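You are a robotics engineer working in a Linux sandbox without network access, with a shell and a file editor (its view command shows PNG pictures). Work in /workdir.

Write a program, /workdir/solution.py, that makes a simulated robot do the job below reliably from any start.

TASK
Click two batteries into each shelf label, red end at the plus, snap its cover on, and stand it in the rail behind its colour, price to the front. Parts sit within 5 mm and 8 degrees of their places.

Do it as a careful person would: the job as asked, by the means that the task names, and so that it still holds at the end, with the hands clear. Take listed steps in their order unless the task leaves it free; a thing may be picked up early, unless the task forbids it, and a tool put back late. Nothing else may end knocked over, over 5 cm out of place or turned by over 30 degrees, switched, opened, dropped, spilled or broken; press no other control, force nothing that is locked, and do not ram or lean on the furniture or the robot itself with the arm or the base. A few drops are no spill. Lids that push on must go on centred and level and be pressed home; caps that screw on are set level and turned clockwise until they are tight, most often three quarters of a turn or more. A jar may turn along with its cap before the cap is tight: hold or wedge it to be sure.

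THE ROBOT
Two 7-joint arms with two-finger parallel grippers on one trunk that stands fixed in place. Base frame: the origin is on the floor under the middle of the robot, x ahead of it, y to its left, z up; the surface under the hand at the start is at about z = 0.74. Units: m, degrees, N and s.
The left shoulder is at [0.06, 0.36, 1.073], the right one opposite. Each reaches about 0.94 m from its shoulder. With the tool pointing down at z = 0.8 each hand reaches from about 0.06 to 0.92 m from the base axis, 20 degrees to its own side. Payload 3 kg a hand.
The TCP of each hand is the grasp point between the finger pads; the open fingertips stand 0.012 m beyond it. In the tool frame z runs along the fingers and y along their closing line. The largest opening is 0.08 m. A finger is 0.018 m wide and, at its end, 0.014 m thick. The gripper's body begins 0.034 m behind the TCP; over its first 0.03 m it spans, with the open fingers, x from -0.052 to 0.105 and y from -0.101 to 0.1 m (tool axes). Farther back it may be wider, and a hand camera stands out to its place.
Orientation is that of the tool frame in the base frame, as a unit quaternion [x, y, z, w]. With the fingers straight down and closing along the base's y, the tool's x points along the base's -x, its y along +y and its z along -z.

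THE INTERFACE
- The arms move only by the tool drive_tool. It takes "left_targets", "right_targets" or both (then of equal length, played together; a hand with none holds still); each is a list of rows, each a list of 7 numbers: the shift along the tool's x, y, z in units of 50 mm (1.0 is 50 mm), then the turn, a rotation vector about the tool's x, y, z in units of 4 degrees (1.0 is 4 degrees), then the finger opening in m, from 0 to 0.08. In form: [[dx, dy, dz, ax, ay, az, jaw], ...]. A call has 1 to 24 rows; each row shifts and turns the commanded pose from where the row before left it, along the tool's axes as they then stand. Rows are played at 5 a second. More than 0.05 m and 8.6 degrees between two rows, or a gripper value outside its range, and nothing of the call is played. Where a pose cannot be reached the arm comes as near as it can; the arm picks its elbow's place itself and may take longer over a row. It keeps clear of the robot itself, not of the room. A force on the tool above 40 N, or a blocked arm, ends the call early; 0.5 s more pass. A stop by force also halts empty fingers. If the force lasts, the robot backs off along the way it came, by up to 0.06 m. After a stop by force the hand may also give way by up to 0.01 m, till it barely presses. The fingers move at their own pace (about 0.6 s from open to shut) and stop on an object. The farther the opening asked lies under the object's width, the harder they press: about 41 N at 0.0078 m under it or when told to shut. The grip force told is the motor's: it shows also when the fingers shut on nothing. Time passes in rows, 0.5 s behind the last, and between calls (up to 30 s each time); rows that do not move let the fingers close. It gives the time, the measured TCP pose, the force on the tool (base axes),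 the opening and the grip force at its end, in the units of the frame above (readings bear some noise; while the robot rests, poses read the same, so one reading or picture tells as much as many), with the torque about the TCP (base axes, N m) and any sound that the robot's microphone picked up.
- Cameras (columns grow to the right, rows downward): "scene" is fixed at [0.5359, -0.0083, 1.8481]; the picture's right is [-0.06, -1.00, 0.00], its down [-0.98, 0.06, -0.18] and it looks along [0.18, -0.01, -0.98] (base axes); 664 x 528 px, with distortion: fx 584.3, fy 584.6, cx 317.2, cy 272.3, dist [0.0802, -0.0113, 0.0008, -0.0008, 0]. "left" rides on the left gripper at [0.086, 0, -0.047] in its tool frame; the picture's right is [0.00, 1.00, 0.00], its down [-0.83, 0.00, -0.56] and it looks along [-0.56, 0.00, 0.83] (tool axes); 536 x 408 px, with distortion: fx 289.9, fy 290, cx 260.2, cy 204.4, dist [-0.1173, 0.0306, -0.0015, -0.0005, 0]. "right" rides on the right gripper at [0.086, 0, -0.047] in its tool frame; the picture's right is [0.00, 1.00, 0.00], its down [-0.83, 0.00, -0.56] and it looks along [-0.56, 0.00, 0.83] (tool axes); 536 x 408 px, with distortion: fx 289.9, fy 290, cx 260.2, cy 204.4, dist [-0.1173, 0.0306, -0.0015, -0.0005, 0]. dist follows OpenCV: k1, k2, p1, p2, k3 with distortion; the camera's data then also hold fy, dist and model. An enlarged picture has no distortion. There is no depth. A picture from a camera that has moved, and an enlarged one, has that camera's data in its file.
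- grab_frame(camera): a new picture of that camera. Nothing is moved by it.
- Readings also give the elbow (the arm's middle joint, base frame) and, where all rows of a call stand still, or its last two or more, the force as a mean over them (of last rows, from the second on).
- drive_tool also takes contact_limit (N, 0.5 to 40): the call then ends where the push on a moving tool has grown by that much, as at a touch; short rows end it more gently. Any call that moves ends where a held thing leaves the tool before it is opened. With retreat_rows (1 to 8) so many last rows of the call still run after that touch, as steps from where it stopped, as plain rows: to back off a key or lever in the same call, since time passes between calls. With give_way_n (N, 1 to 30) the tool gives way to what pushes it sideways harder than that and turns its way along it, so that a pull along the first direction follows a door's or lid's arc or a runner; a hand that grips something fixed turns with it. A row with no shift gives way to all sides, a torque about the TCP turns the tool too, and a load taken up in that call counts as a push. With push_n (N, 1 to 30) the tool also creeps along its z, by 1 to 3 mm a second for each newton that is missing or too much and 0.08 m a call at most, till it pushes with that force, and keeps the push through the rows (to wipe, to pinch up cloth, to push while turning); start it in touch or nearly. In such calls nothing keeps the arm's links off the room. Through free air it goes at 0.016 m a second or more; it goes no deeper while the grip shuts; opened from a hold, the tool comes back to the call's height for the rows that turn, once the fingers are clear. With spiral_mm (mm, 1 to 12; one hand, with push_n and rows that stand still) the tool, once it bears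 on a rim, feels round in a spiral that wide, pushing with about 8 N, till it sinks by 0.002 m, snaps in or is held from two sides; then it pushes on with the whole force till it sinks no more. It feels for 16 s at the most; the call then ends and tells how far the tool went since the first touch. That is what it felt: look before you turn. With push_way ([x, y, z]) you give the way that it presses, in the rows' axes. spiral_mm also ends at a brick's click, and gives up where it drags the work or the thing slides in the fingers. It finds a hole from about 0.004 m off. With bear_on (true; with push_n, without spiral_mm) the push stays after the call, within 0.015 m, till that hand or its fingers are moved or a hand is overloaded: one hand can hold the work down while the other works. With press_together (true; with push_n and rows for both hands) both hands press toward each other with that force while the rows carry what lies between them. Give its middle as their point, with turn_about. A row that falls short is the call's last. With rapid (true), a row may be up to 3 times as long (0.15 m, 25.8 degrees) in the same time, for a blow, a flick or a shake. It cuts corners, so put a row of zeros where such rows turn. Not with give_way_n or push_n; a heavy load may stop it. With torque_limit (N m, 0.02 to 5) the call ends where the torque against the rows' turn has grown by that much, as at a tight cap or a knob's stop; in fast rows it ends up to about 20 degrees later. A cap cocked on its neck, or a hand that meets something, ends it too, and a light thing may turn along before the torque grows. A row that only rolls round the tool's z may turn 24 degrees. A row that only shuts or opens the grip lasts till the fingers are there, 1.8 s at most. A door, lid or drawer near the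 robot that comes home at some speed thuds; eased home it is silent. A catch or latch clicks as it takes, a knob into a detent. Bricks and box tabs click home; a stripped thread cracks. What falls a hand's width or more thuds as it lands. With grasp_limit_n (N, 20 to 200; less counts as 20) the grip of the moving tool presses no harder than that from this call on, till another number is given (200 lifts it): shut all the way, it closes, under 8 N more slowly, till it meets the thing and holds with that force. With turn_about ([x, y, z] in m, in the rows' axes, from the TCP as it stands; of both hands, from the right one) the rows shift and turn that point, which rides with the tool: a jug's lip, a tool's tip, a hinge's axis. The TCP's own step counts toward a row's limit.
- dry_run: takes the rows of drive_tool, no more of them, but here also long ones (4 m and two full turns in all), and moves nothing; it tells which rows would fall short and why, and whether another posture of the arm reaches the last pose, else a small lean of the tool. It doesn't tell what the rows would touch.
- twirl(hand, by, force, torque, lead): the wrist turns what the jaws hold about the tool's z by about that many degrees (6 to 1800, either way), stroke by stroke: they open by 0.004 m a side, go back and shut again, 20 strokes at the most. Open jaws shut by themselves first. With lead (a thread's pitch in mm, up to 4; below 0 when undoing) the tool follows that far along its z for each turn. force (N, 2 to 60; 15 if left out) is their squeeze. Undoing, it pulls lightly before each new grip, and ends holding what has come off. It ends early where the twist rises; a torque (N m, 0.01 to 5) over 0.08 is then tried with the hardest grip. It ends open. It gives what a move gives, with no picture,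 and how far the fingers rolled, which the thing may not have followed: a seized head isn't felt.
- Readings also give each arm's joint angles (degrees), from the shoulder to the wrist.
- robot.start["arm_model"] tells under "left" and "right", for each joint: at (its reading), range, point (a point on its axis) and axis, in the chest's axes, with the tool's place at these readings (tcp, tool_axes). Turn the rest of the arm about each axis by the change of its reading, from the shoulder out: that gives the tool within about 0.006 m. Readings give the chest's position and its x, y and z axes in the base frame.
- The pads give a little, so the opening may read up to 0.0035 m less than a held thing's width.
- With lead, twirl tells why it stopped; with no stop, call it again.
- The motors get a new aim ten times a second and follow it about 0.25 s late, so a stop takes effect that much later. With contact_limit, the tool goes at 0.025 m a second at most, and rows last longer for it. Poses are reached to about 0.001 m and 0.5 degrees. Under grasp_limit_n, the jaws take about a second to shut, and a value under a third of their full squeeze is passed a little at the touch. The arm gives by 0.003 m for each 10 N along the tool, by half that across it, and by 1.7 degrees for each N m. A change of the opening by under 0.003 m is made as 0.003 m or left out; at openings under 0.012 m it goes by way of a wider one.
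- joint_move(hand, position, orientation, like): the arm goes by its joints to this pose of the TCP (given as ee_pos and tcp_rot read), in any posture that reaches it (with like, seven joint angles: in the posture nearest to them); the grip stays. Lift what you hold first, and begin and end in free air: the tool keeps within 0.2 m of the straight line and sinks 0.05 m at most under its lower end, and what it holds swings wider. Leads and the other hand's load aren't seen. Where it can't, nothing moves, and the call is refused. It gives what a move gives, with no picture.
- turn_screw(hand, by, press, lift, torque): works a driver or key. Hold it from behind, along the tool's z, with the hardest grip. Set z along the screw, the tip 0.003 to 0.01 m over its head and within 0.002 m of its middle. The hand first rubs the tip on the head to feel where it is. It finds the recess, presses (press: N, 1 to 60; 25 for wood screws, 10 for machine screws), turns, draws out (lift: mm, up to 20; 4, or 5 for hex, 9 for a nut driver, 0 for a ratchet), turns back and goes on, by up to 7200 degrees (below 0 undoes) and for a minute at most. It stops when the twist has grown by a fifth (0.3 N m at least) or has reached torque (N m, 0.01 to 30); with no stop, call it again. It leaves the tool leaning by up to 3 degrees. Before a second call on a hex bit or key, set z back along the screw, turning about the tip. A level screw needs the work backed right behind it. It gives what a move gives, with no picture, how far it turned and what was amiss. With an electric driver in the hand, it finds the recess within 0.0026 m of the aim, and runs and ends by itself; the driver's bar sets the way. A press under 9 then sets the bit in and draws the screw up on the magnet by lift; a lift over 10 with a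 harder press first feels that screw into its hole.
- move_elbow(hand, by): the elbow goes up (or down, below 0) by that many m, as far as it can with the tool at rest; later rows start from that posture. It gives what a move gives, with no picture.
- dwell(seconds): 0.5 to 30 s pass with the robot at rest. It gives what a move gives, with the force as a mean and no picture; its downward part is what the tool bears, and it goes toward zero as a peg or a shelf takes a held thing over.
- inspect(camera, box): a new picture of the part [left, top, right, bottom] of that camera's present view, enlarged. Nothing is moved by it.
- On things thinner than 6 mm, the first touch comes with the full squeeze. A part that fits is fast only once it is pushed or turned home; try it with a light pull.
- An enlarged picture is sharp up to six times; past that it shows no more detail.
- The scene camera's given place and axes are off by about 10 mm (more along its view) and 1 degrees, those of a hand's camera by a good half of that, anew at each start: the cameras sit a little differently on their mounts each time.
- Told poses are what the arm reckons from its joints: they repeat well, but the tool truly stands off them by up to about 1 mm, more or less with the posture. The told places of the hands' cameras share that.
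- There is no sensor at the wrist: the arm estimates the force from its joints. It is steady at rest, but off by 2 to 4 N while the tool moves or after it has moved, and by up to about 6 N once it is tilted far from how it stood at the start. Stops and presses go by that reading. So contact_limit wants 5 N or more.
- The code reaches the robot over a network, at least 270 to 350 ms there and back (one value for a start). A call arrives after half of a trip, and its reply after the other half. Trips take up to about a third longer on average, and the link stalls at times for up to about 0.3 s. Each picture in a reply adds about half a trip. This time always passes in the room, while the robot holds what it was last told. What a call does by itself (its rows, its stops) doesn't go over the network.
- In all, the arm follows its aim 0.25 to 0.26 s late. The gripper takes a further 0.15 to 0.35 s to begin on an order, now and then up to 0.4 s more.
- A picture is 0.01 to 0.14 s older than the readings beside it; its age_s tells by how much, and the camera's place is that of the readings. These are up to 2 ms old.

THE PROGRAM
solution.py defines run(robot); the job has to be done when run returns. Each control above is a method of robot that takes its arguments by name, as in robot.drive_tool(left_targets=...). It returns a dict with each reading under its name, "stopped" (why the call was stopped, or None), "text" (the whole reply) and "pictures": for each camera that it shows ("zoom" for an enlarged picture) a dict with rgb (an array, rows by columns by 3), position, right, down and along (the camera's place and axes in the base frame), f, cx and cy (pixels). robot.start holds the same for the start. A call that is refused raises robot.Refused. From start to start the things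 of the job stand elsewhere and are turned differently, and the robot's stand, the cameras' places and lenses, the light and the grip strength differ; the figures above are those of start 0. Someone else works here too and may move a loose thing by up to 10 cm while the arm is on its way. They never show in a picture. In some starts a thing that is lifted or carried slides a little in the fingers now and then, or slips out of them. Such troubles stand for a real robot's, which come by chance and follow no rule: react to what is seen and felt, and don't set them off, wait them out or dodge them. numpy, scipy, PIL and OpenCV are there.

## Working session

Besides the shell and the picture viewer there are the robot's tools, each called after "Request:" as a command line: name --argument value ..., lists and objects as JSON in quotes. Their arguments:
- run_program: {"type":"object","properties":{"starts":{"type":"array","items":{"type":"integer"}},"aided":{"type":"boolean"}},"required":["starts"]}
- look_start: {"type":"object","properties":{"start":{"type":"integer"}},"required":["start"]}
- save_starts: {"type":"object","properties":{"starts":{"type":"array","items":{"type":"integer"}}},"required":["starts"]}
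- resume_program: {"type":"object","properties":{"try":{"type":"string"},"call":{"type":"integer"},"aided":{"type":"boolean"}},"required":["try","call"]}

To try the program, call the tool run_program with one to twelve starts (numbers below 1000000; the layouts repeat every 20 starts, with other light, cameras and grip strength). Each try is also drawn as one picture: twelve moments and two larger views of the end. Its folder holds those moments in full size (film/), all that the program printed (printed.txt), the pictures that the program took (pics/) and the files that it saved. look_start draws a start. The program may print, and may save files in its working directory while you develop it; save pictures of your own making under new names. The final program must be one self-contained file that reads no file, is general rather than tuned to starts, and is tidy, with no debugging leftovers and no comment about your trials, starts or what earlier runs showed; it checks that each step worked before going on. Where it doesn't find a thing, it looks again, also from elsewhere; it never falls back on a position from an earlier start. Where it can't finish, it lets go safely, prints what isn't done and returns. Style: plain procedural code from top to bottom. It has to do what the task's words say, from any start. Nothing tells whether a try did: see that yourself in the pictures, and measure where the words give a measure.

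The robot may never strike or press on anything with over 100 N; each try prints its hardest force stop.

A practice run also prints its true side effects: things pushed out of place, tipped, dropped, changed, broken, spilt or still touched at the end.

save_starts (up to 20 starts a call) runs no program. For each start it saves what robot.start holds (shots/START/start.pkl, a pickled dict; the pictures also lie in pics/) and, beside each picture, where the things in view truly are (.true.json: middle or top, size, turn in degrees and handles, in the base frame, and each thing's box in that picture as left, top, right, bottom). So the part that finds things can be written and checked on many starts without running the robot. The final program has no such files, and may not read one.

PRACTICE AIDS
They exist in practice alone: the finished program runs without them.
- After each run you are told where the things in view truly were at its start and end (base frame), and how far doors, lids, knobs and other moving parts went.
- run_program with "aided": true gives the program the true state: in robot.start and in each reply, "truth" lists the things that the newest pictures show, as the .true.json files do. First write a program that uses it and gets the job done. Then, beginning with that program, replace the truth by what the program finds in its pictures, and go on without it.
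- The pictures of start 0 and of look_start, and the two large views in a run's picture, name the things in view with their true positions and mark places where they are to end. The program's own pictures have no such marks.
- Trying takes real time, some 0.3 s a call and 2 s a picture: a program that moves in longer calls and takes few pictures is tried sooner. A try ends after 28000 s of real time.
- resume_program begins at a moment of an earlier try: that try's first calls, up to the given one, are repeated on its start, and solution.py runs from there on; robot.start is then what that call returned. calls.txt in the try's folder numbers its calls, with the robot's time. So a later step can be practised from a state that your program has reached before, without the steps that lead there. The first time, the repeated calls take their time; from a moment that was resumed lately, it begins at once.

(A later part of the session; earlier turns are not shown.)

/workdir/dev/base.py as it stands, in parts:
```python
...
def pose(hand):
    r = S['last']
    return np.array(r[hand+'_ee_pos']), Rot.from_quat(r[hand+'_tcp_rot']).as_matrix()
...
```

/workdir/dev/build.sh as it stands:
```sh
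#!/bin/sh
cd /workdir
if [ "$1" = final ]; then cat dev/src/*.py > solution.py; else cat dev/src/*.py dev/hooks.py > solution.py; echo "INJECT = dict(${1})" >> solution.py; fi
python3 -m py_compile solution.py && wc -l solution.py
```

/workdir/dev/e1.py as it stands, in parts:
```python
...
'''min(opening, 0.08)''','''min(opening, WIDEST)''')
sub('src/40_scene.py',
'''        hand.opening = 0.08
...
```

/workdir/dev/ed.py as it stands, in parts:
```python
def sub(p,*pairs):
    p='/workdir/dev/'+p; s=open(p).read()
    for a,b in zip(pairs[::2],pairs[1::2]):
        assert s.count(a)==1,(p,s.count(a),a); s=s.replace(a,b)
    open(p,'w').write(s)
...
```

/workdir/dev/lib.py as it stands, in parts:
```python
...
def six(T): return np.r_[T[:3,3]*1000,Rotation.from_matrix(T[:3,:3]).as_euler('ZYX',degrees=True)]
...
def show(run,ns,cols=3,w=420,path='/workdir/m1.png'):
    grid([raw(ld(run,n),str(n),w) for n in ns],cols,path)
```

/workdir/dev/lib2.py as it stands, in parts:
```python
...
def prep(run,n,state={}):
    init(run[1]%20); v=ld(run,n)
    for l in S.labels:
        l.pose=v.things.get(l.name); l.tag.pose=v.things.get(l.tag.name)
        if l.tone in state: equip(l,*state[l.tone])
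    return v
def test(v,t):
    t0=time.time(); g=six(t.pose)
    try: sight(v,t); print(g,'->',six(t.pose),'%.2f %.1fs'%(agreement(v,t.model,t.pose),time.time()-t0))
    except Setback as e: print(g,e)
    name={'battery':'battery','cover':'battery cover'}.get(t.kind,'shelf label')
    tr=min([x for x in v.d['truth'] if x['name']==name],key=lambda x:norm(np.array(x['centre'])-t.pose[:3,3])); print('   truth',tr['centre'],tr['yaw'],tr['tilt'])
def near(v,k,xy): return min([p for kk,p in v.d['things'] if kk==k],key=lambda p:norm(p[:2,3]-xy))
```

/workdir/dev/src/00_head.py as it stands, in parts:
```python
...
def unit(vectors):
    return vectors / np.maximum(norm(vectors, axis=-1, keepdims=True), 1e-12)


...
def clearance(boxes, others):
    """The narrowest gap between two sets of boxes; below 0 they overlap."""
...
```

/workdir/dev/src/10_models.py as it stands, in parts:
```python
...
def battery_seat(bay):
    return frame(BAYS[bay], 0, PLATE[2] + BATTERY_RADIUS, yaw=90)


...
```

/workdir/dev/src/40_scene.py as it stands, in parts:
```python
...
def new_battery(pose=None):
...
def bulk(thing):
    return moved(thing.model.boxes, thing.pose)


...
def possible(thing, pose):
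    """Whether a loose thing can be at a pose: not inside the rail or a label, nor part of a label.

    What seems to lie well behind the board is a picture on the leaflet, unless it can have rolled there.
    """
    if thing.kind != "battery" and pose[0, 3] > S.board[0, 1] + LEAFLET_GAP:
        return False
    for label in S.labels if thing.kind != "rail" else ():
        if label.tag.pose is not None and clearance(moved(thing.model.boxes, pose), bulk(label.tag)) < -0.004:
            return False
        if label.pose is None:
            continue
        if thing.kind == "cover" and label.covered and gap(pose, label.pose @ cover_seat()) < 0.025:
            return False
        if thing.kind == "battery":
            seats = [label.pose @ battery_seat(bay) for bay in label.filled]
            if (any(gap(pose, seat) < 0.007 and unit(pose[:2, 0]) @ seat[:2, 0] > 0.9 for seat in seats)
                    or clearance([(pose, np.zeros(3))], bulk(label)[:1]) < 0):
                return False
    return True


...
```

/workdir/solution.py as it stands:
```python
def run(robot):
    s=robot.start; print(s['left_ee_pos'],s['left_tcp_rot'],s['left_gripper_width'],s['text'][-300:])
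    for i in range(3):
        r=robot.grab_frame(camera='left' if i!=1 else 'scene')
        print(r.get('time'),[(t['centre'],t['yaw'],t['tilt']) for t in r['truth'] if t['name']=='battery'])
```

```bash
cd /workdir/dev; cat hooks.py lib2.py res.py lg.sh ed.py
```

```text
# ================================================================ DEV HOOKS
import warnings as _w; _w.simplefilter('ignore')
import pickle as _pk, time as _tm, traceback as _tb
np.set_printoptions(precision=1, suppress=True, linewidth=200)
_D = Record(n=0, truth=[], t=0, pic=None, calls=0, sounds=[], drops=0)
def _six(T): return np.r_[T[:3,3]*1000, Rotation.from_matrix(T[:3,:3]).as_euler('ZYX', degrees=True)]
_logf = open('log.txt', 'w')
def _log(*a):
    print('[%d %.0fs]' % (_D.calls, _D.t), *a, file=_logf, flush=True)
_rng = None
def _inject(r, kw):
    global _rng
    if not INJECT.get('most'): return
    if _rng is None: _rng = np.random.default_rng(int(abs(r.start['right_ee_pos'][0] * 1e4 + r.start['pictures']['left']['rgb'].sum() % 1000)) + INJECT.get('seed', 0))
    for h in S.hands:
        rows = kw.get(h.name + '_targets')
        if not rows or not h.load or not getattr(_D, 'travelling', 0) or len(rows) < 5 or _D.drops >= INJECT.get('most', 0): continue
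        kind = h.load.kind + ('-' + h.name if h.load.kind == 'label' and h.load.covered else '')
        if _rng.random() < INJECT.get(kind, 0):
            k = int(_rng.integers(1, min(len(rows) - 2, 21))); _D.drops += 1
            r.drive_tool(**{h.name + '_targets': rows[:k] + [x[:6] + [min(0.08, h.span + 0.014)] for x in rows[k:k + 3]]})
            out = dict(r.drive_tool(**{h.name + '_targets': [[0] * 7]}, grasp_limit_n=20)); out['stopped'] = 'INJECTED'
            _log('!! INJECT', kind, 'row', k, 'of', len(rows), np.array(out[h.name + '_ee_pos']) * 1000); print('INJECT', kind)
            return out
class _Robot:
    def __init__(s, r): s._r = r; s.start = r.start; s.Refused = r.Refused
    def __getattr__(s, k):
        f = getattr(s._r, k)
        def g(**kw):
            try: r = (k == 'drive_tool' and _inject(s._r, kw)) or f(**kw)
            except s.Refused as e: _log('!! REFUSED', k, str(e)[:300]); print('REFUSED', k); raise
            _D.calls += 1; _D.t = r.get('time', _D.t)
            if r.get('pictures'): _D.truth = r.get('truth', []); _D.pic = r['pictures']
            extra = [l[:260] for l in r['text'].split('\n') if l and not l.startswith(('left_', 'right_', 'left joints', 'right joints', 'chest', 'time', 'stops so'))]
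            if k != 'grab_frame' and (extra or r.get('stopped') or k != 'drive_tool'): _log('  *', k, [x for x in kw if 'targets' in x], r.get('stopped'), extra)
            return r
        return g
_TN = {'battery': 'battery', 'cover': 'battery cover'}
def _vs(thing):
    if thing.pose is None: return 'none'
    name = _TN.get(thing.name, 'shelf label' if 'label' in thing.name else 'label rail')
    c = carry(thing.pose, (0, 0, 0.007 if thing.name == 'cover' else 0))
    if name == 'shelf label': c = carry(thing.pose, (0, 0, 0.0075))
    if name == 'label rail': c = carry(thing.pose, (POCKET_X, {'pink': -0.095, 'yellow': 0, 'teal': 0.095}[thing.tone], 0.001))
    ts = [t for t in _D.truth if t['name'] == name]
    if not ts: return str(_six(thing.pose))
    t = min(ts, key=lambda t: norm(np.array(t['centre']) - c))
    return '%s err %s trueyaw %s tilt %s' % (_six(thing.pose), (c - t['centre']) * 1000, t['yaw'], t['tilt'])
def _wrap(name, after=None, before=None):
    f = globals()[name]
    def g(*a, **k):
        if before: before(*a, **k)
        r = f(*a, **k)
        if after: after(r, *a, **k)
        return r
    globals()[name] = g
def _look(view, hand, *a):
    _D.n += 1
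    _pk.dump(dict(pic=list(_D.pic.values())[0], tool=view.tool, mount=hand.mount, gains=hand.gains, width=hand.width, truth=_D.truth, top=S.board_top, board=getattr(S, 'board', None),
                  hand=hand.name, call=_D.calls, hold=hand.hold if hand.load else None, things=[(t.name, t.pose) for t in known_things()]), open('v%03d.pkl' % _D.n, 'wb'))
    _log('look', _D.n, hand.name, 'q', hand.joints.round())
_wrap('look', _look)
_fits = []
_wrap('fit', lambda r, *a, **k: _fits.append(round(float(r[1]), 2)))
_wrap('pick_up', lambda r, *a: _log('  way', r.hand.name, 'margin %.2f' % r.margin, 'grasp', _six(r.grasp.pose), 'seat', _six(r.seat)))
_wrap('sight', lambda r, v, t: _log('  sight', t.name, _vs(t), _fits[-5:]), lambda *a: _fits.clear())
_wrap('check_load', lambda r, h, v: _log('  load', h.load.name, 'change', _six(h.hold @ inv(_D.hold)), _vs(h.load), _fits[-4:], 'w', h.width), lambda h, v: (_fits.clear(), setattr(_D, 'hold', h.hold)))
_wrap('feel_to', lambda r, h, g, *a, **k: _log('  feel short %.1f' % (r * 1000), 'off', _six(inv(g) @ h.pose), 'F', h.push))
_wrap('take', lambda r, h, t, *a: _log('  closed', h.name, t.name, h.width))
_wrap('calibrate', lambda r, h, v: _log('calibrated', h.name, _six(h.mount), 'level %.1f' % (h.level * 1000), _fits[-15:]))
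_wrap('read_scene', lambda r, v: _log('scene board', (S.board * 1000).round().tolist(), *['\n      %s %s' % (t.name, _six(t.pose)[:4]) for t in known_things()]) if all(h.level for h in S.hands) else _log('scene', len(known_things())))
_wrap('drive', lambda r, h, *a, **k: _log('     press z %.1f F %.1f' % (h.pose[2, 3] * 1000, h.push)) if getattr(_D, 'press', 0) else None)
_wrap('press_home', lambda r, *a: setattr(_D, 'press', 0), lambda *a: setattr(_D, 'press', 1))
for _n in ('bring_part', 'take_by_the_head', 'lay_out', 'slide_clear', 'stand_in_rail', 'recover', 'survey', 'check_standing', 'look_closer'):
    _wrap(_n, None, lambda *a, _n=_n: _log('==', _n, getattr(a[0], 'name', '') if a else ''))
_wrap('fit', lambda r, *a, **k: setattr(_D, 'fit', r[0]))
_wrap('check_standing', lambda r, l: _log('  stands', _vs(l), 'rel', _six(inv(standing_pose(l)) @ _D.fit), _fits[-1:]))
_wrap('pass_on', None, lambda *a: _log('  pass', a[1].name, '->', a[2].name))
_wrap('take', None, lambda h, t, *a: _log('  take', _vs(t), _fits[-3:]) if S.left.load or S.right.load else None)
_wrap('travel', lambda r, *a: setattr(_D, 'travelling', 0), lambda *a: setattr(_D, 'travelling', 1))
_wrap('recover', None, lambda *a: setattr(_D, 'travelling', 0))
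_wrap('press_home', None, lambda *a: _log('  seat', _six(inv(_D.pi[3].pose @ _D.pi[4].seats[0]) @ _D.fit), _fits[-1:]))
_wrap('press_in', None, lambda *a: (setattr(_D, 'pi', a), _log('== press_in', a[2].name, a[3].name)))
_wrap('grip', lambda r, h, o: _log('  closed to', h.width) if o == 0 else None)
_D.last = []
def _stop(*a):
    if len(_D.last) >= 5 and len(set(_D.last[-5:])) == 1: raise RuntimeError('looping')
_wrap("survey", None, _stop)
_init = Setback.__init__
def _sb(s, *a):
    _init(s, *a); _log('!! SETBACK', *a, _fits[-6:]); _D.last += [a[0]] * (a[0] != 'the battery is not where it was')
Setback.__init__ = _sb
_run = run
def run(robot):
    t = _tm.process_time()
    try: _run(_Robot(robot))
    except Exception:
        _log(_tb.format_exc()); print(_tb.format_exc())
    print('calls', _D.calls, 'looks', _D.n, 'time', _D.t, 'cpu %.0f' % (_tm.process_time() - t))
_begin = begin
def begin(robot):
    if 'state' in INJECT:
        st = dict(robot.start); st['pictures'] = {n: robot.grab_frame(camera=n)['pictures'][n] for n in ('left', 'right')}
        robot.start = st
    _begin(robot)
    if 'state' in INJECT:
        S.left.first_joints = np.array([2.7, -19.5, 3.5, 139.6, 1.4, 59.8, 5.1]); S.right.first_joints = np.array([14.0, 6.1, 5.4, 112.3, -0.7, 61.5, 19.7])
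        for l in S.labels:
            if l.tone in INJECT['state']:
                s = INJECT['state'][l.tone]; equip(l, s[0], s[1]); l.done = len(s) > 2
        S.failed = [frame(), frame()]
        _w2 = globals()['work']
        def w():
            if not getattr(_D, 'tidied', 0): _D.tidied = 1; tidy_up()
            _w2()
        globals()['work'] = w
_wrap('swing', lambda r, h, *a, **k: _log('  swung', h.name, h.joints.round()))
exec(open('lib.py').read())
class R: pass
def init(s):
    r=R(); r.start=pickle.load(open('/workdir/shots/%d/start.pkl'%s,'rb')); begin(r)
def offline(run,ns,ref,state={},cal=True):
    init(run[1]%20); views=[]
    for n in ns:
        v=ld(run,n); v.hand=getattr(S,v.d['hand']); v.hand.mount=v.d['mount']; views.append(v)
    if cal:
        for n in range(ref,ref+30):
            v=ld(run,n); getattr(S,v.d['hand']).mount=v.d['mount']
    else: S.board_top=0.748
    for v in views: v.camera=v.tool@v.hand.mount
    for l in S.labels:
        if l.tone in state: equip(l,*state[l.tone][:2]); l.done=state[l.tone][2]
    t=time.time(); find_board(views); read_scene(views)
    print(run,ns,'cal' if cal else 'raw','%.1fs'%(time.time()-t),S.orders[0] if len(S.orders)==1 else 'open','batt',len(S.batteries),'labels',[l.pose is not None for l in S.labels],'covers',[six(c.pose)[:4].round().tolist() for c in S.covers],'rail',six(S.labels[1].tag.pose)[:4])
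import re
def prep(run,n,state={}):
    init(run[1]%20); v=ld(run,n)
    for l in S.labels:
        l.pose=v.things.get(l.name); l.tag.pose=v.things.get(l.tag.name)
        if l.tone in state: equip(l,*state[l.tone])
    return v
def test(v,t):
    t0=time.time(); g=six(t.pose)
    try: sight(v,t); print(g,'->',six(t.pose),'%.2f %.1fs'%(agreement(v,t.model,t.pose),time.time()-t0))
    except Setback as e: print(g,e)
    name={'battery':'battery','cover':'battery cover'}.get(t.kind,'shelf label')
    tr=min([x for x in v.d['truth'] if x['name']==name],key=lambda x:norm(np.array(x['centre'])-t.pose[:3,3])); print('   truth',tr['centre'],tr['yaw'],tr['tilt'])
def near(v,k,xy): return min([p for kk,p in v.d['things'] if kk==k],key=lambda p:norm(p[:2,3]-xy))
import sys,glob,re,json
for d in sorted(glob.glob('/workdir/runs/%03d_*'%int(sys.argv[1]))):
    print(d.split('/')[-1], open(d+'/printed.txt').read().strip().replace('\n',' | ')[:600])
#!/bin/sh
# lg.sh run from to : compact log between call numbers
awk -v a=${2:-0} -v b=${3:-99999} '/^\[[0-9]+ /{n=substr($1,2)+0} n>=a && n<=b' /workdir/runs/$1/log.txt | grep -v "inspect\|press z\|feel short -\?0\.\|  way \|closed" | sed 's/  */ /g; s/\[ /[/g; s/ \]/]/g; s/ q \[.*//' | cut -c1-${W:-170}
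def sub(p,*pairs):
    p='/workdir/dev/'+p; s=open(p).read()
    for a,b in zip(pairs[::2],pairs[1::2]):
        assert s.count(a)==1,(p,s.count(a),a); s=s.replace(a,b)
    open(p,'w').write(s)
def cut(p,start,end,new):
    p='/workdir/dev/'+p; s=open(p).read(); a=s.index(start); b=s.index(end,a+1) if end else len(s)
    open(p,'w').write(s[:a]+new+s[b:])
```

```bash
cd /workdir/dev; cp -r src src_047; cat > /tmp/e.py <<'EOF'
from ed import *
sub('src/40_scene.py','''        if thing.kind == "battery":
            seats = [label.pose @ battery_seat(bay) for bay in label.filled]
            if (any(gap(pose, seat) < 0.007 and unit(pose[:2, 0]) @ seat[:2, 0] > 0.9 for seat in seats)
                    or clearance([(pose, np.zeros(3))], bulk(label)[:1]) < 0):
                return False
''','''        if thing.kind == "battery":
            offsets = [inv(label.pose @ battery_seat(bay)) @ pose for bay in label.filled]
            if (any(abs(each[0, 3]) < 0.035 and abs(each[1, 3]) < 0.007 and abs(each[1, 0]) < 0.4 for each in offsets)
                    or clearance([(pose, np.zeros(3))], bulk(label)[:1]) < 0):
                return False
''')
EOF
PYTHONPATH=. python3 /tmp/e.py; cat lib.py; cat > t50.py <<'EOF'
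exec(open('lib2.py').read())
v=prep((46,80),189,{'pink':([0],False)})
for k,p in v.d['things']: print(k,six(p))
b=new_battery(near(v,'battery',(0.68,-0.078)))
S.batteries=[b]
print(possible(b,b.pose))
test(v,b)
EOF
python3 t50.py
```

```text
import glob,sys,pickle,time
sys.path.insert(0,'/workdir/dev')
from mont import mont
for _f in sorted(glob.glob('/workdir/dev/src/*.py')): exec(compile(open(_f).read(),_f,'exec'))
np.set_printoptions(precision=2,suppress=True,linewidth=170)
def overlay(view,items,text=''):
    im=np.clip(255*(np.clip(view.rgb,0,255)/255)**0.8,0,255).astype(np.uint8)[:,:,::-1].copy()
    for model,pose in items:
        m=match_edges(view,model,pose,0.001)
        if m is None: continue
        ok=m.found&(np.abs(misfit(view,m,pose))<2.5)
        for p,o in zip(project(view,carry(pose,m.points)),ok):
            cv2.circle(im,(int(p[0]*16),int(p[1]*16)),20,(0,255,0) if o else (0,0,255),-1,cv2.LINE_AA,4)
    cv2.putText(im,text,(4,16),0,0.55,(0,255,255),1,cv2.LINE_AA)
    return im
def toneimg(view):
    pal=np.array([[200,120,255],[0,230,255],[200,200,0],[0,0,255],[255,60,0],[70,70,70],[90,90,90],[60,130,60]])
    return np.clip(view.tones@pal,0,255).astype(np.uint8)
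def six(T): return np.r_[T[:3,3]*1000,Rotation.from_matrix(T[:3,:3]).as_euler('ZYX',degrees=True)]
def ld(run,n):
    import os
    d=glob.glob('/workdir/runs/%03d_*'%run)[0] if isinstance(run,int) else '/workdir/runs/%03d_start%d'%run; v=pickle.load(open(d+'/v%03d.pkl'%n,'rb')); S.board_top=v['top']; S.board=v['board']
    view=make_view(v['pic'],v['tool']@v['mount'],v['gains'],grown(moved(finger_boxes(v['width']),v['tool']),0.0015))
    view.tool=v['tool']; view.d=v; view.things={}
    for k,p in v['things']: view.things.setdefault(k,p)
    return view
def crop(im,view,pts,pad=25,size=420):
    p=project(view,np.asarray(pts)); c=(p.min(0)+p.max(0))/2; r=(p.max(0)-p.min(0)).max()/2+pad
    M=np.array([[size/2/r,0,size/2-c[0]*size/2/r],[0,size/2/r,size/2-c[1]*size/2/r]])
    return cv2.warpAffine(im,M,(size,size),flags=cv2.INTER_CUBIC),M
def zoomed(view,items,text='',size=420):
    im=np.clip(255*(np.clip(view.d['pic']['rgb'],0,255)/255)**0.8,0,255).astype(np.uint8)[:,:,::-1].copy()
    im,M=crop(im,view,np.vstack([carry(p,m.edges['point']) for m,p in items]),12,size)
    for model,pose in items:
        m=match_edges(view,model,pose,0.001)
        if m is None: continue
        ok=m.found&(np.abs(misfit(view,m,pose))<2.5)
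        for p,o in zip(project(view,carry(pose,m.points))@M[:,:2].T+M[:,2],ok):
            cv2.circle(im,(int(p[0]*16),int(p[1]*16)),18,(0,255,0) if o else (0,0,255),-1,cv2.LINE_AA,4)
    cv2.putText(im,text,(4,16),0,0.55,(0,255,255),1,cv2.LINE_AA)
    return im

def raw(view,text='',w=536):
    im=np.clip(255*(np.clip(view.d['pic']['rgb'],0,255)/255)**0.8,0,255).astype(np.uint8)[:,:,::-1].copy()
    k=min(w/im.shape[1],w*408/536/im.shape[0]); im=cv2.resize(im,None,fx=k,fy=k,interpolation=cv2.INTER_AREA)
    out=np.zeros((int(w*408/536)+1,w+1,3),np.uint8); out[:im.shape[0],:im.shape[1]]=im
    cv2.putText(out,text,(4,16),0,0.55,(0,255,255),1,cv2.LINE_AA); return out
def grid(ims,cols,path='/workdir/m1.png'):
    h=max(i.shape[0] for i in ims); w=max(i.shape[1] for i in ims); rows=-(-len(ims)//cols)
    out=np.zeros((h*rows,w*cols,3),np.uint8)
    for k,i in enumerate(ims): out[k//cols*h:k//cols*h+i.shape[0],k%cols*w:k%cols*w+i.shape[1]]=i
    cv2.imwrite(path,out)
def show(run,ns,cols=3,w=420,path='/workdir/m1.png'):
    grid([raw(ld(run,n),str(n),w) for n in ns],cols,path)
pink label [666.09 -59.97 747.92  88.86   0.    -0.  ]
yellow label [ 921.11 -113.79  767.52 -171.22   -8.6   178.97]
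teal label [ 823.49 -196.08  797.92    0.36   90.      0.  ]
pink tag [800.31  -6.22 760.42   0.36  -0.    -0.  ]
yellow tag [ 800.9  -101.22  760.42    0.36   -0.     -0.  ]
teal tag [ 801.49 -196.22  760.42    0.36   -0.     -0.  ]
battery [679.84 -78.53 758.89   9.53  19.6    1.08]
cover [ 826.12 -377.37  747.92  -44.15   -0.      0.  ]
False
[679.84 -78.53 758.89   9.53  19.6    1.08] the battery is not where it was
   truth [0.665, -0.079, 0.761] 179.0 32<sys>:0: UserWarning: Gimbal lock detected. Setting third angle to zero since it is not possible to uniquely determine all angles.
```

```bash
cd /workdir; sh dev/build.sh
```

```text
1680 solution.py
```

Request:
run_program --starts '[160,162,172,175,179,168,171,177,161,163,164,165]' --aided true

```text
start 160: the program ran to its end; ended at 859 s after 435 calls; force stops 0; side effects: none; picture: runs/048_start160/film.png
truly, at the start (base frame, m): shelf label middle [0.699, -0.201, 0.755], turned 154.0 degrees; shelf label middle [0.7, 0.026, 0.755], turned 81.0 degrees; shelf label middle [0.686, -0.1, 0.755], turned 90.0 degrees; battery middle [0.813, 0.26, 0.761], turned -90.0 degrees; battery middle [0.813, 0.16, 0.761], turned 90.0 degrees; battery cover middle [0.826, -0.377, 0.755], turned 46.0 degrees; battery middle [0.733, 0.26, 0.761], turned 90.0 degrees; battery middle [0.733, 0.16, 0.761], turned -90.0 degrees; battery cover middle [0.733, -0.46, 0.755], turned -90.0 degrees; battery middle [0.653, 0.26, 0.761], turned -90.0 degrees; battery middle [0.653, 0.16, 0.761], turned 90.0 degrees; battery cover middle [0.643, -0.36, 0.755], turned -90.0 degrees; green kit board middle [0.733, -0.1, 0.749], turned -90.0 degrees; label rail middle [0.828, -0.1, 0.761], turned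 -90.0 degrees
truly, at the end (base frame, m): shelf label middle [0.833, -0.005, 0.798], turned 90.0 degrees; shelf label middle [0.833, -0.1, 0.798], turned 90.0 degrees; shelf label middle [0.833, -0.196, 0.798], turned 90.0 degrees; battery middle [0.84, -0.005, 0.816], turned 90.0 degrees; battery middle [0.839, -0.005, 0.795], turned 90.0 degrees; battery cover middle [0.841, -0.005, 0.806], turned 90.0 degrees; battery cover middle [0.841, -0.196, 0.806], turned -90.0 degrees; battery cover middle [0.841, -0.1, 0.805], turned -90.0 degrees
Looking again: the pink label has slipped out of the right hand.
calls 435 looks 81 time 858.8 cpu 83

start 162: the program ran to its end; ended at 1008 s after 477 calls; force stops 0; side effects: none; picture: runs/048_start162/film.png
truly, at the start (base frame, m): shelf label middle [0.678, -0.164, 0.755], turned 157.0 degrees; shelf label middle [0.686, 0.06, 0.755], turned 90.0 degrees; shelf label middle [0.686, -0.05, 0.755], turned 90.0 degrees; battery middle [0.813, 0.31, 0.761], turned -90.0 degrees; battery middle [0.813, 0.21, 0.761], turned 90.0 degrees; battery cover middle [0.823, -0.31, 0.755], turned -90.0 degrees; battery middle [0.733, 0.31, 0.761], turned 90.0 degrees; battery middle [0.733, 0.21, 0.761], turned -90.0 degrees; battery cover middle [0.728, -0.355, 0.755], turned 54.0 degrees; battery middle [0.653, 0.31, 0.761], turned -90.0 degrees; battery middle [0.653, 0.21, 0.761], turned 90.0 degrees; battery cover middle [0.643, -0.31, 0.755], turned -90.0 degrees; green kit board middle [0.733, -0.05, 0.749], turned -90.0 degrees
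truly, at the end (base frame, m): shelf label middle [0.833, 0.044, 0.798], turned 90.0 degrees; shelf label middle [0.833, -0.051, 0.798], turned 90.0 degrees; shelf label middle [0.833, -0.145, 0.798], turned 90.0 degrees; battery middle [0.84, 0.044, 0.816], turned 90.0 degrees; battery middle [0.839, 0.044, 0.795], turned 90.0 degrees; battery cover middle [0.841, 0.044, 0.805], turned -90.0 degrees; battery middle [0.839, -0.145, 0.795], turned 90.0 degrees; battery middle [0.84, -0.145, 0.816], turned 90.0 degrees; battery cover middle [0.841, -0.145, 0.806], turned -90.0 degrees; battery middle [0.84, -0.051, 0.816], turned 90.0 degrees; battery cover middle [0.841, -0.051, 0.806], turned -90.0 degrees
Looking again: the yellow label is not where it was.
Looking again: the yellow label is not where it was.
calls 477 looks 95 time 1008.0 cpu 255

start 172: the program ran to its end; ended at 846 s after 450 calls; force stops 0; side effects: none; picture: runs/048_start172/film.png
truly, at the start (base frame, m): shelf label middle [0.686, -0.26, 0.755], turned 90.0 degrees; shelf label middle [0.676, -0.011, 0.755], turned 119.0 degrees; shelf label middle [0.688, -0.144, 0.755], turned 63.0 degrees; battery middle [0.813, 0.21, 0.761], turned -90.0 degrees; battery middle [0.813, 0.11, 0.761], turned 90.0 degrees; battery cover middle [0.823, -0.41, 0.755], turned -90.0 degrees; battery middle [0.733, 0.21, 0.761], turned 90.0 degrees; battery middle [0.733, 0.11, 0.761], turned -90.0 degrees; battery cover middle [0.742, -0.451, 0.755], turned 3.0 degrees; battery middle [0.653, 0.21, 0.761], turned -90.0 degrees; battery middle [0.653, 0.11, 0.761], turned 90.0 degrees; battery cover middle [0.643, -0.41, 0.755], turned -90.0 degrees; green kit board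 middle [0.733, -0.15, 0.749], turned -90.0 degrees; label rail middle [0.828, -0.15, 0.761], turned -90.0 degrees
truly, at the end (base frame, m): shelf label middle [0.833, -0.054, 0.798], turned 90.0 degrees; shelf label middle [0.833, -0.149, 0.798], turned 90.0 degrees; shelf label middle [0.833, -0.245, 0.798], turned 90.0 degrees; battery middle [0.84, -0.054, 0.816], turned 90.0 degrees; battery middle [0.839, -0.054, 0.795], turned 90.0 degrees; battery cover middle [0.841, -0.054, 0.805], turned -90.0 degrees; battery middle [0.839, -0.245, 0.795], turned 90.0 degrees; battery middle [0.84, -0.245, 0.816], turned 90.0 degrees; battery cover middle [0.841, -0.245, 0.805], turned -90.0 degrees; battery cover middle [0.841, -0.149, 0.805], turned -90.0 degrees
Looking again: the cover is not where it was.
calls 450 looks 84 time 846.1 cpu 90

start 175: the program ran to its end; ended at 790 s after 432 calls; force stops 0; side effects: none; picture: runs/048_start175/film.png
truly, at the start (base frame, m): shelf label middle [0.686, -0.21, 0.755], turned 90.0 degrees; shelf label middle [0.681, -0.004, 0.755], turned -92.0 degrees; shelf label middle [0.705, -0.103, 0.755], turned 140.0 degrees; battery middle [0.813, 0.26, 0.761], turned -90.0 degrees; battery middle [0.813, 0.16, 0.761], turned 90.0 degrees; battery cover middle [0.823, -0.36, 0.755], turned -90.0 degrees; battery middle [0.733, 0.26, 0.761], turned 90.0 degrees; battery middle [0.733, 0.16, 0.761], turned -90.0 degrees; battery cover middle [0.723, -0.396, 0.755], turned -9.0 degrees; battery middle [0.653, 0.26, 0.761], turned -90.0 degrees; battery middle [0.653, 0.16, 0.761], turned 90.0 degrees; battery cover middle [0.643, -0.36, 0.755], turned -90.0 degrees; green kit board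 middle [0.733, -0.1, 0.749], turned -90.0 degrees; label rail middle [0.828, -0.1, 0.761], turned -90.0 degrees
truly, at the end (base frame, m): shelf label middle [0.833, -0.006, 0.798], turned 90.0 degrees; shelf label middle [0.833, -0.101, 0.798], turned 90.0 degrees; shelf label middle [0.833, -0.194, 0.798], turned 90.0 degrees; battery middle [0.84, -0.006, 0.816], turned 90.0 degrees; battery middle [0.839, -0.006, 0.795], turned 90.0 degrees; battery cover middle [0.841, -0.006, 0.805], turned -90.0 degrees; battery middle [0.839, -0.194, 0.795], turned 90.0 degrees; battery middle [0.84, -0.194, 0.816], turned 90.0 degrees; battery cover middle [0.841, -0.194, 0.806], turned -90.0 degrees; battery middle [0.839, -0.101, 0.795], turned 90.0 degrees; battery middle [0.84, -0.101, 0.816], turned 90.0 degrees; battery cover middle [0.841, -0.101, 0.806], turned -90.0 degrees
calls 432 looks 73 time 789.6 cpu 52

start 179: the program ran to its end; ended at 770 s after 426 calls; force stops 0; side effects: none; picture: runs/048_start179/film.png
truly, at the start (base frame, m): shelf label middle [0.686, -0.26, 0.755], turned 90.0 degrees; shelf label middle [0.7, -0.066, 0.755], turned -178.0 degrees; shelf label middle [0.686, -0.15, 0.755], turned 90.0 degrees; battery middle [0.813, 0.21, 0.761], turned -90.0 degrees; battery middle [0.813, 0.11, 0.761], turned 90.0 degrees; battery cover middle [0.823, -0.41, 0.755], turned -90.0 degrees; battery middle [0.733, 0.21, 0.761], turned 90.0 degrees; battery middle [0.733, 0.11, 0.761], turned -90.0 degrees; battery cover middle [0.743, -0.539, 0.755], turned -104.0 degrees; battery middle [0.653, 0.21, 0.761], turned -90.0 degrees; battery middle [0.653, 0.11, 0.761], turned 90.0 degrees; battery cover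 middle [0.643, -0.41, 0.755], turned -90.0 degrees; green kit board middle [0.733, -0.15, 0.749], turned -90.0 degrees; label rail middle [0.828, -0.15, 0.761], turned -90.0 degrees
truly, at the end (base frame, m): shelf label middle [0.834, -0.055, 0.798], turned 90.0 degrees; shelf label middle [0.834, -0.149, 0.798], turned 90.0 degrees; shelf label middle [0.834, -0.245, 0.798], turned 90.0 degrees; battery middle [0.839, -0.055, 0.795], turned 90.0 degrees; battery middle [0.84, -0.055, 0.816], turned 90.0 degrees; battery cover middle [0.842, -0.055, 0.805], turned -90.0 degrees; battery middle [0.839, -0.245, 0.795], turned 89.0 degrees; battery middle [0.84, -0.245, 0.816], turned 90.0 degrees; battery cover middle [0.842, -0.245, 0.805], turned 90.0 degrees; battery middle [0.839, -0.149, 0.795], turned 90.0 degrees; battery middle [0.84, -0.149, 0.816], turned 90.0 degrees; battery cover middle [0.842, -0.149, 0.806], turned -90.0 degrees
calls 426 looks 73 time 770.2 cpu 56

start 168: the program ran to its end; ended at 819 s after 422 calls; force stops 0; side effects: none; picture: runs/048_start168/film.png
truly, at the start (base frame, m): shelf label middle [0.487, -0.182, 0.755], turned -87.0 degrees; shelf label middle [0.505, 0.046, 0.755], turned -20.0 degrees; shelf label middle [0.486, -0.1, 0.755], turned 90.0 degrees; battery middle [0.613, 0.26, 0.761], turned -90.0 degrees; battery middle [0.613, 0.16, 0.761], turned 90.0 degrees; battery cover middle [0.605, -0.351, 0.755], turned -13.0 degrees; battery middle [0.533, 0.26, 0.761], turned 90.0 degrees; battery middle [0.533, 0.16, 0.761], turned -90.0 degrees; battery cover middle [0.523, -0.511, 0.755], turned 32.0 degrees; battery middle [0.453, 0.26, 0.761], turned -90.0 degrees; battery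 middle [0.453, 0.16, 0.761], turned 90.0 degrees; battery cover middle [0.443, -0.36, 0.755], turned -90.0 degrees; label rail middle [0.628, -0.1, 0.761], turned -90.0 degrees; green kit board middle [0.533, -0.1, 0.749], turned -90.0 degrees; shelf label leaflet middle [0.856, -0.01, 0.873], turned -81.0 degrees
truly, at the end (base frame, m): shelf label middle [0.633, -0.004, 0.798], turned 90.0 degrees; shelf label middle [0.633, -0.099, 0.798], turned 90.0 degrees; shelf label middle [0.633, -0.196, 0.798], turned 90.0 degrees; battery middle [0.639, -0.004, 0.795], turned 90.0 degrees; battery middle [0.64, -0.004, 0.816], turned 90.0 degrees; battery cover middle [0.642, -0.196, 0.806], turned -90.0 degrees; battery middle [0.639, -0.196, 0.795], turned 90.0 degrees; battery middle [0.639, -0.099, 0.795], turned 90.0 degrees; battery cover middle [0.641, -0.004, 0.806], turned -90.0 degrees; battery middle [0.64, -0.196, 0.816], turned 90.0 degrees; battery middle [0.64, -0.099, 0.816], turned 90.0 degrees; battery cover middle [0.641, -0.099, 0.806], turned -90.0 degrees; green kit board middle [0.533, -0.1, 0.749], turned -90.0 degrees
calls 422 looks 73 time 818.9 cpu 63

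start 171: the program ran to its end; ended at 870 s after 451 calls; force stops 0; side effects: none; picture: runs/048_start171/film.png
truly, at the start (base frame, m): shelf label middle [0.586, -0.36, 0.755], turned 90.0 degrees; shelf label middle [0.589, -0.162, 0.755], turned 167.0 degrees; shelf label middle [0.601, -0.25, 0.755], turned 86.0 degrees; battery middle [0.713, 0.11, 0.761], turned -90.0 degrees; battery middle [0.713, 0.01, 0.761], turned 90.0 degrees; battery cover middle [0.723, -0.51, 0.755], turned -90.0 degrees; battery middle [0.633, 0.11, 0.761], turned 90.0 degrees; battery middle [0.633, 0.01, 0.761], turned -90.0 degrees; battery cover middle [0.641, -0.586, 0.755], turned -131.0 degrees; battery middle [0.553, 0.11, 0.761], turned -90.0 degrees; battery middle [0.553, 0.01, 0.761], turned 90.0 degrees; battery cover middle [0.543, -0.51, 0.755], turned -90.0 degrees; green kit board middle [0.633, -0.25, 0.749], turned -90.0 degrees; label rail middle [0.728, -0.25, 0.761], turned -90.0 degrees
truly, at the end (base frame, m): shelf label middle [0.733, -0.155, 0.798], turned 90.0 degrees; shelf label middle [0.733, -0.25, 0.798], turned 90.0 degrees; shelf label middle [0.732, -0.345, 0.798], turned 90.0 degrees; battery middle [0.739, -0.155, 0.795], turned 90.0 degrees; battery middle [0.74, -0.155, 0.816], turned 90.0 degrees; battery cover middle [0.74, -0.345, 0.806], turned -90.0 degrees; battery middle [0.738, -0.345, 0.795], turned 90.0 degrees; battery middle [0.739, -0.345, 0.816], turned 90.0 degrees; battery cover middle [0.741, -0.155, 0.806], turned 90.0 degrees; battery cover middle [0.741, -0.25, 0.806], turned -90.0 degrees; green kit board middle [0.633, -0.25, 0.749], turned -90.0 degrees; label rail middle [0.727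, -0.25, 0.761], turned -90.0 degrees
Looking again: the cover is not where it was.
calls 451 looks 84 time 869.9 cpu 104

start 177: the program ran to its end; ended at 314 s after 112 calls; force stops 0; side effects: none; picture: runs/048_start177/film.png
truly, at the start (base frame, m): shelf label middle [0.536, -0.36, 0.755], turned 90.0 degrees; shelf label middle [0.545, -0.109, 0.755], turned 46.0 degrees; shelf label middle [0.549, -0.241, 0.755], turned 2.0 degrees; battery middle [0.663, 0.11, 0.761], turned -90.0 degrees; battery middle [0.663, 0.01, 0.761], turned 90.0 degrees; battery cover middle [0.673, -0.51, 0.755], turned -90.0 degrees; battery middle [0.583, 0.11, 0.761], turned 90.0 degrees; battery middle [0.583, 0.01, 0.761], turned -90.0 degrees; battery cover middle [0.583, -0.61, 0.755], turned -90.0 degrees; battery middle [0.503, 0.11, 0.761], turned -90.0 degrees; battery middle [0.503, 0.01, 0.761], turned 90.0 degrees; battery cover middle [0.493, -0.51, 0.755], turned -90.0 degrees; label rail middle [0.678, -0.25, 0.761], turned -90.0 degrees; green kit board middle [0.583, -0.25, 0.749], turned -90.0 degrees; shelf label leaflet middle [0.912, -0.276, 0.873], turned -79.0 degrees
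truly, at the end (base frame, m): shelf label middle [0.536, -0.36, 0.755], turned 90.0 degrees; shelf label middle [0.545, -0.109, 0.755], turned 46.0 degrees; shelf label middle [0.549, -0.241, 0.755], turned 2.0 degrees; battery middle [0.663, 0.11, 0.761], turned -90.0 degrees; battery middle [0.663, 0.01, 0.761], turned 90.0 degrees; battery cover middle [0.673, -0.51, 0.755], turned -90.0 degrees; battery middle [0.583, 0.11, 0.761], turned 90.0 degrees; battery middle [0.583, 0.01, 0.761], turned -90.0 degrees; battery cover middle [0.583, -0.61, 0.755], turned -90.0 degrees; battery middle [0.503, 0.11, 0.761], turned -90.0 degrees; battery middle [0.503, 0.01, 0.761], turned 90.0 degrees; battery cover middle [0.493, -0.51, 0.755], turned -90.0 degrees; green kit board middle [0.583, -0.25, 0.749], turned -90.0 degrees; label rail middle [0.678, -0.25, 0.761], turned -90.0 degrees
Looking again: the pink label is not where it was.
Looking again: the pink label is not where it was.
Looking again: the pink label is not where it was.
Looking again: the pink label is not where it was.
Looking again: the pink label is not where it was.
Traceback (most recent call last):
  File "solution.py", line 1658, in run
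    try: _run(_Robot(robot))
         ~~~~^^^^^^^^^^^^^^^
  File "solution.py", line 1546, in run
    survey()
    ~~~~~~^^
  File "solution.py", line 1614, in g
    if before: before(*a, **k)
               ~~~~~~^^^^^^^^^
  File "solution.py", line 1649, in _stop
    if len(_D.last) >= 5 and len(set(_D.last[-5:])) == 1: raise RuntimeError('looping')
                                                          ^^^^^^^^^^^^^^^^^^^^^^^^^^^^^
RuntimeError: looping

calls 112 looks 45 time 313.7 cpu 138

start 161: the program ran to its end; ended at 882 s after 457 calls; force stops 0; side effects: none; picture: runs/048_start161/film.png
truly, at the start (base frame, m): shelf label middle [0.586, -0.26, 0.755], turned 90.0 degrees; shelf label middle [0.586, -0.04, 0.755], turned 90.0 degrees; shelf label middle [0.586, -0.15, 0.755], turned 90.0 degrees; battery middle [0.713, 0.21, 0.761], turned -90.0 degrees; battery middle [0.713, 0.11, 0.761], turned 90.0 degrees; battery cover middle [0.723, -0.41, 0.755], turned -90.0 degrees; battery middle [0.633, 0.21, 0.761], turned 90.0 degrees; battery middle [0.633, 0.11, 0.761], turned -90.0 degrees; battery cover middle [0.635, -0.545, 0.755], turned 105.0 degrees; battery middle [0.553, 0.21, 0.761], turned -90.0 degrees; battery middle [0.553, 0.11, 0.761], turned 90.0 degrees; battery cover middle [0.543, -0.41, 0.755], turned -90.0 degrees; green kit board middle [0.633, -0.15, 0.749], turned -90.0 degrees; label rail middle [0.728, -0.15, 0.761], turned -90.0 degrees; shelf label leaflet middle [0.955, -0.221, 0.873], turned -101.0 degrees
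truly, at the end (base frame, m): shelf label middle [0.733, -0.055, 0.798], turned 90.0 degrees; shelf label middle [0.733, -0.149, 0.798], turned 90.0 degrees; shelf label middle [0.733, -0.245, 0.798], turned 90.0 degrees; battery middle [0.739, -0.055, 0.795], turned 90.0 degrees; battery middle [0.74, -0.055, 0.816], turned 90.0 degrees; battery cover middle [0.741, -0.245, 0.806], turned -90.0 degrees; battery middle [0.738, -0.245, 0.795], turned 90.0 degrees; battery middle [0.74, -0.245, 0.816], turned 90.0 degrees; battery cover middle [0.741, -0.055, 0.806], turned 90.0 degrees; battery middle [0.739, -0.149, 0.795], turned 90.0 degrees; battery middle [0.74, -0.149, 0.816], turned 90.0 degrees; battery cover middle [0.741, -0.149, 0.806], turned -90.0 degrees; green kit board middle [0.633, -0.15, 0.749], turned -90.0 degrees
Looking again: the cover is not where it was.
calls 457 looks 88 time 882.0 cpu 81

start 163: the program ran to its end; ended at 941 s after 499 calls; force stops 0; side effects: none; picture: runs/048_start163/film.png
truly, at the start (base frame, m): shelf label middle [0.586, -0.21, 0.755], turned 90.0 degrees; shelf label middle [0.586, 0.01, 0.755], turned 90.0 degrees; shelf label middle [0.596, -0.083, 0.755], turned 24.0 degrees; battery middle [0.713, 0.26, 0.761], turned -90.0 degrees; battery middle [0.713, 0.16, 0.761], turned 90.0 degrees; battery cover middle [0.723, -0.36, 0.755], turned -90.0 degrees; battery middle [0.633, 0.26, 0.761], turned 90.0 degrees; battery middle [0.633, 0.16, 0.761], turned -90.0 degrees; battery cover middle [0.636, -0.411, 0.755], turned 113.0 degrees; battery middle [0.553, 0.26, 0.761], turned -90.0 degrees; battery middle [0.553, 0.16, 0.761], turned 90.0 degrees; battery cover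 middle [0.543, -0.36, 0.755], turned -90.0 degrees; green kit board middle [0.633, -0.1, 0.749], turned -90.0 degrees; label rail middle [0.728, -0.1, 0.761], turned -90.0 degrees
truly, at the end (base frame, m): shelf label middle [0.733, -0.004, 0.798], turned 90.0 degrees; shelf label middle [0.733, -0.1, 0.798], turned 90.0 degrees; shelf label middle [0.733, -0.195, 0.798], turned 90.0 degrees; battery middle [0.739, -0.004, 0.795], turned 90.0 degrees; battery middle [0.74, -0.004, 0.816], turned 90.0 degrees; battery cover middle [0.741, -0.004, 0.805], turned -90.0 degrees; battery middle [0.739, -0.195, 0.795], turned 90.0 degrees; battery middle [0.74, -0.195, 0.816], turned 90.0 degrees; battery cover middle [0.741, -0.195, 0.806], turned 90.0 degrees; battery cover middle [0.741, -0.1, 0.806], turned -90.0 degrees
Looking again: the teal label has slipped out of the right hand.
Looking again: the cover has slipped out of the right hand.
calls 499 looks 97 time 941.2 cpu 85

start 164: the program ran to its end; ended at 792 s after 425 calls; force stops 0; side effects: none; picture: runs/048_start164/film.png
truly, at the start (base frame, m): shelf label middle [0.536, -0.26, 0.755], turned 90.0 degrees; shelf label middle [0.538, -0.016, 0.755], turned -140.0 degrees; shelf label middle [0.537, -0.128, 0.755], turned -91.0 degrees; battery middle [0.663, 0.21, 0.761], turned -90.0 degrees; battery middle [0.663, 0.11, 0.761], turned 90.0 degrees; battery cover middle [0.666, -0.438, 0.755], turned -69.0 degrees; battery middle [0.583, 0.21, 0.761], turned 90.0 degrees; battery middle [0.583, 0.11, 0.761], turned -90.0 degrees; battery cover middle [0.575, -0.503, 0.755], turned 61.0 degrees; battery middle [0.503, 0.21, 0.761], turned -90.0 degrees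; battery middle [0.503, 0.11, 0.761], turned 90.0 degrees; battery cover middle [0.493, -0.41, 0.755], turned -90.0 degrees; green kit board middle [0.583, -0.15, 0.749], turned -90.0 degrees; label rail middle [0.678, -0.15, 0.761], turned -90.0 degrees; shelf label leaflet middle [0.905, -0.194, 0.873], turned -88.0 degrees
truly, at the end (base frame, m): shelf label middle [0.683, -0.055, 0.798], turned 90.0 degrees; shelf label middle [0.683, -0.151, 0.798], turned 90.0 degrees; shelf label middle [0.683, -0.244, 0.798], turned 90.0 degrees; battery middle [0.689, -0.055, 0.795], turned 90.0 degrees; battery middle [0.69, -0.055, 0.816], turned 90.0 degrees; battery cover middle [0.691, -0.055, 0.806], turned -90.0 degrees; battery middle [0.689, -0.244, 0.795], turned 90.0 degrees; battery middle [0.69, -0.244, 0.816], turned 90.0 degrees; battery cover middle [0.692, -0.244, 0.805], turned -90.0 degrees; battery middle [0.689, -0.151, 0.795], turned 90.0 degrees; battery middle [0.69, -0.151, 0.816], turned 90.0 degrees; battery cover middle [0.691, -0.151, 0.806], turned -90.0 degrees; green kit board middle [0.583, -0.15, 0.749], turned -90.0 degrees; label rail middle [0.678, -0.15, 0.761], turned -90.0 degrees
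calls 425 looks 73 time 791.4 cpu 56

start 165: the program ran to its end; ended at 963 s after 491 calls; force stops 0; side effects: none; picture: runs/048_start165/film.png
truly, at the start (base frame, m): shelf label middle [0.586, -0.26, 0.755], turned 90.0 degrees; shelf label middle [0.596, -0.054, 0.755], turned -2.0 degrees; shelf label middle [0.586, -0.15, 0.755], turned 90.0 degrees; battery middle [0.713, 0.21, 0.761], turned -90.0 degrees; battery middle [0.713, 0.11, 0.761], turned 90.0 degrees; battery cover middle [0.732, -0.427, 0.755], turned 31.0 degrees; battery middle [0.633, 0.21, 0.761], turned 90.0 degrees; battery middle [0.633, 0.11, 0.761], turned -90.0 degrees; battery cover middle [0.634, -0.453, 0.755], turned 15.0 degrees; battery middle [0.553, 0.21, 0.761], turned -90.0 degrees; battery middle [0.553, 0.11, 0.761], turned 90.0 degrees; battery cover middle [0.543, -0.41, 0.755], turned -90.0 degrees; green kit board middle [0.633, -0.15, 0.749], turned -90.0 degrees; label rail middle [0.728, -0.15, 0.761], turned -90.0 degrees
truly, at the end (base frame, m): shelf label middle [0.733, -0.054, 0.798], turned 90.0 degrees; shelf label middle [0.733, -0.151, 0.798], turned 90.0 degrees; shelf label middle [0.733, -0.245, 0.798], turned 90.0 degrees; battery middle [0.741, -0.054, 0.816], turned 90.0 degrees; battery cover middle [0.741, -0.054, 0.805], turned -90.0 degrees; battery cover middle [0.741, -0.245, 0.806], turned -90.0 degrees; battery middle [0.739, -0.054, 0.795], turned 90.0 degrees; battery cover middle [0.741, -0.151, 0.806], turned -90.0 degrees; green kit board middle [0.633, -0.15, 0.749], turned -90.0 degrees
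Looking again: the yellow label has slipped out of the right hand.
Looking again: a part is not in sight.
calls 491 looks 97 time 962.9 cpu 106
```

```bash
cd /workdir; W=200 dev/lg.sh 048_start177 0 60; echo; W=200 dev/lg.sh 048_start162 0 100 | head -80; cd dev; cat > t51.py <<'EOF'
exec(open('lib2.py').read())
show((48,177),range(1,13),4,380)
EOF
python3 t51.py
```

```text
[0 0s] == survey 
[6 7s] look 1 left
[8 10s] look 2 left
[11 18s] look 3 right
[13 21s] look 4 right
[15 50s] look 5 right
[17 53s] look 6 right
[19 56s] look 7 right
[21 59s] look 8 right
[23 64s] look 9 right
[23 64s] !! SETBACK the pink label is not where it was [0.45, 0.99, 0.34, 0.36, 0.37, 0.39]
[23 64s] == recover 
[25 70s] == survey 
[27 73s] look 10 left
[29 76s] look 11 left
[32 83s] look 12 right
[34 86s] look 13 right
[36 98s] look 14 right
[38 101s] look 15 right
[40 104s] look 16 right
[42 107s] look 17 right
[44 112s] look 18 right
[44 112s] !! SETBACK the pink label is not where it was [0.44, 0.99, 0.35, 0.42, 0.37, 0.41]
[44 112s] == recover 
[46 118s] == survey 
[48 122s] look 19 left
[50 125s] look 20 left
[53 132s] look 21 right
[55 136s] look 22 right
[57 170s] look 23 right
[59 173s] look 24 right

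[0 0s] == survey 
[5 6s] * joint_move [] None []
[5 6s] swung right [12. -27. -24. 158. -14. 49. -0.]
[7 8s] look 1 left
[9 11s] look 2 left
[12 18s] look 3 right
[14 21s] look 4 right
[16 42s] look 5 right
[18 45s] look 6 right
[20 48s] look 7 right
[22 51s] look 8 right
[24 55s] look 9 right
[26 62s] look 10 right
[26 62s] calibrated right [81.4 8.9 -42. 91.1 0. -33.8] level 747.3 [0.95, 0.95, 0.52, 0.99, 0.99, 0.53, 0.83, 0.83, 0.5, 0.99, 0.99, 0.59, 0.36, 0.96, 0.48]
[28 97s] * joint_move [] None []
[28 97s] swung right [21. -30. -34. 157. -21. 50. 4.]
[30 100s] look 11 left
[30 100s] !! SETBACK the yellow label is not where it was [0.34, 0.32, 0.35, 0.59, 0.59, 0.34]
[30 100s] == recover 
[32 107s] == survey 
[34 110s] look 12 left
[36 113s] look 13 left
[39 120s] look 14 right
[41 123s] look 15 right
[43 157s] * joint_move [] None []
[43 157s] swung right [17. -28. -29. 157. -18. 49. 2.]
[45 161s] look 16 left
[45 161s] !! SETBACK the yellow label is not where it was [0.23, 0.28, 0.19, 0.57, 0.57, 0.39]
[45 161s] == recover 
[47 166s] == survey 
[49 169s] look 17 left
[51 172s] look 18 left
[54 178s] look 19 right
[56 181s] look 20 right
[58 215s] * joint_move [] None []
[58 215s] swung right [12. -27. -24. 158. -14. 48. 0.]
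[60 218s] look 21 left
[62 221s] look 22 left
[64 224s] look 23 left
[66 227s] look 24 left
[68 231s] look 25 left
[70 238s] look 26 left
[70 238s] calibrated left [90.8 -0.8 -50.7 89.8 0.5 -34.3] level 748.0 [0.7, 0.7, 0.42, 0.81, 0.81, 0.51, 0.94, 0.94, 0.52, 0.97, 0.97, 0.52, 0.95, 0.95, 0.48]
[70 238s] scene board [[565.0, 895.0], [-475.0, 375.0]] 
 pink label [679.5 -164.5 747.7 67.1] 
 yellow label [676.7 67.5 758.6 -79.8] 
 teal label [685.7 -51.9 747.7 0.1] 
 pink tag [799. 44.5 760.2 -0.1] 
 yellow tag [798.9 -50.5 760.2 -0.1] 
 teal tag [798.7 -145.5 760.2 -0.1] 
 battery [733.9 309.8 760.9 90.9] 
 battery [653.3 310.9 760.9 -89.5] 
 battery [653.3 209.9 760.9 89.7] 
 battery [812.1 209.9 760.9 89.1] 
 battery [733.9 211.2 760.9 -90.3] 
 battery [824.1 312.3 752.9 -89.5] 
 cover [726. -353.6 747.7 -35.9] 
 cover [641.7 -309. 747.7 0.] 
 cover [819.8 -308.6 747.7 -0.2]
[70 238s] == look_closer 
[73 277s] look 27 right
[73 277s] !! SETBACK the pink label is not where it was [0.34, 0.23, 0.56, 0.47, 0.34, 0.31]
[75 281s] look 28 right
[75 281s] sight teal label [685.9 -48.9 747.7 0. 0. -0.] err [-0.1 1.1 0.2] trueyaw 90.0 tilt 0 [0.46, 0.93, 0.8, 0.52, 0.46]
[77 288s] * joint_move [] None []
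[77 288s] swung right [13. -28. -25. 158. -15. 49. 0.]
[79 292s] look 29 left
[79 292s] sight yellow label [685.5 60.1 747.7 0.1 -0. 0.] err [-0.5 0.1 0.2] trueyaw 90.0 tilt 0 [0.45, 0.68, 0.68, 0.45, 0.45]
[82 301s] look 30 right
[82 301s] sight cover [727.4 -355.1 747.7 -35.7 0. -0.] err [-0.6 -0.1 -0.3] trueyaw 54.0 tilt 0 [1.0, 1.0]
[84 303s] look 31 right
[84 303s] sight cover [643. -310. 747.7 0.1 0. -0.] err [0. -0. -0.3] trueyaw -90.0 tilt 0 [1.0, 1.0]
[86 306s] look 32 right
[86 306s] sight cover [822.6 -310.1 747.7 0. 0. -0.] err [-0.4 -0.1 -0.3] trueyaw -90.0 tilt 0 [1.0, 1.0]
[88 312s] * joint_move [] None []
[88 312s] swung right [13. -28. -25. 157. -16. 49. 1.]
[90 316s] look 33 left
[90 316s] sight battery [652.6 209.8 760.9 90.1 -0. -0.] err [-0.4 -0.2 -0.1] trueyaw 90.0 tilt 11 [0.98, 0.98]
[92 318s] look 34 left
[92 318s] sight battery [812.9 209.7 760.9 90. -0. -0.] err [-0.1 -0.3 -0.1] trueyaw 90.0 tilt 11 [0.89, 0.89]
```

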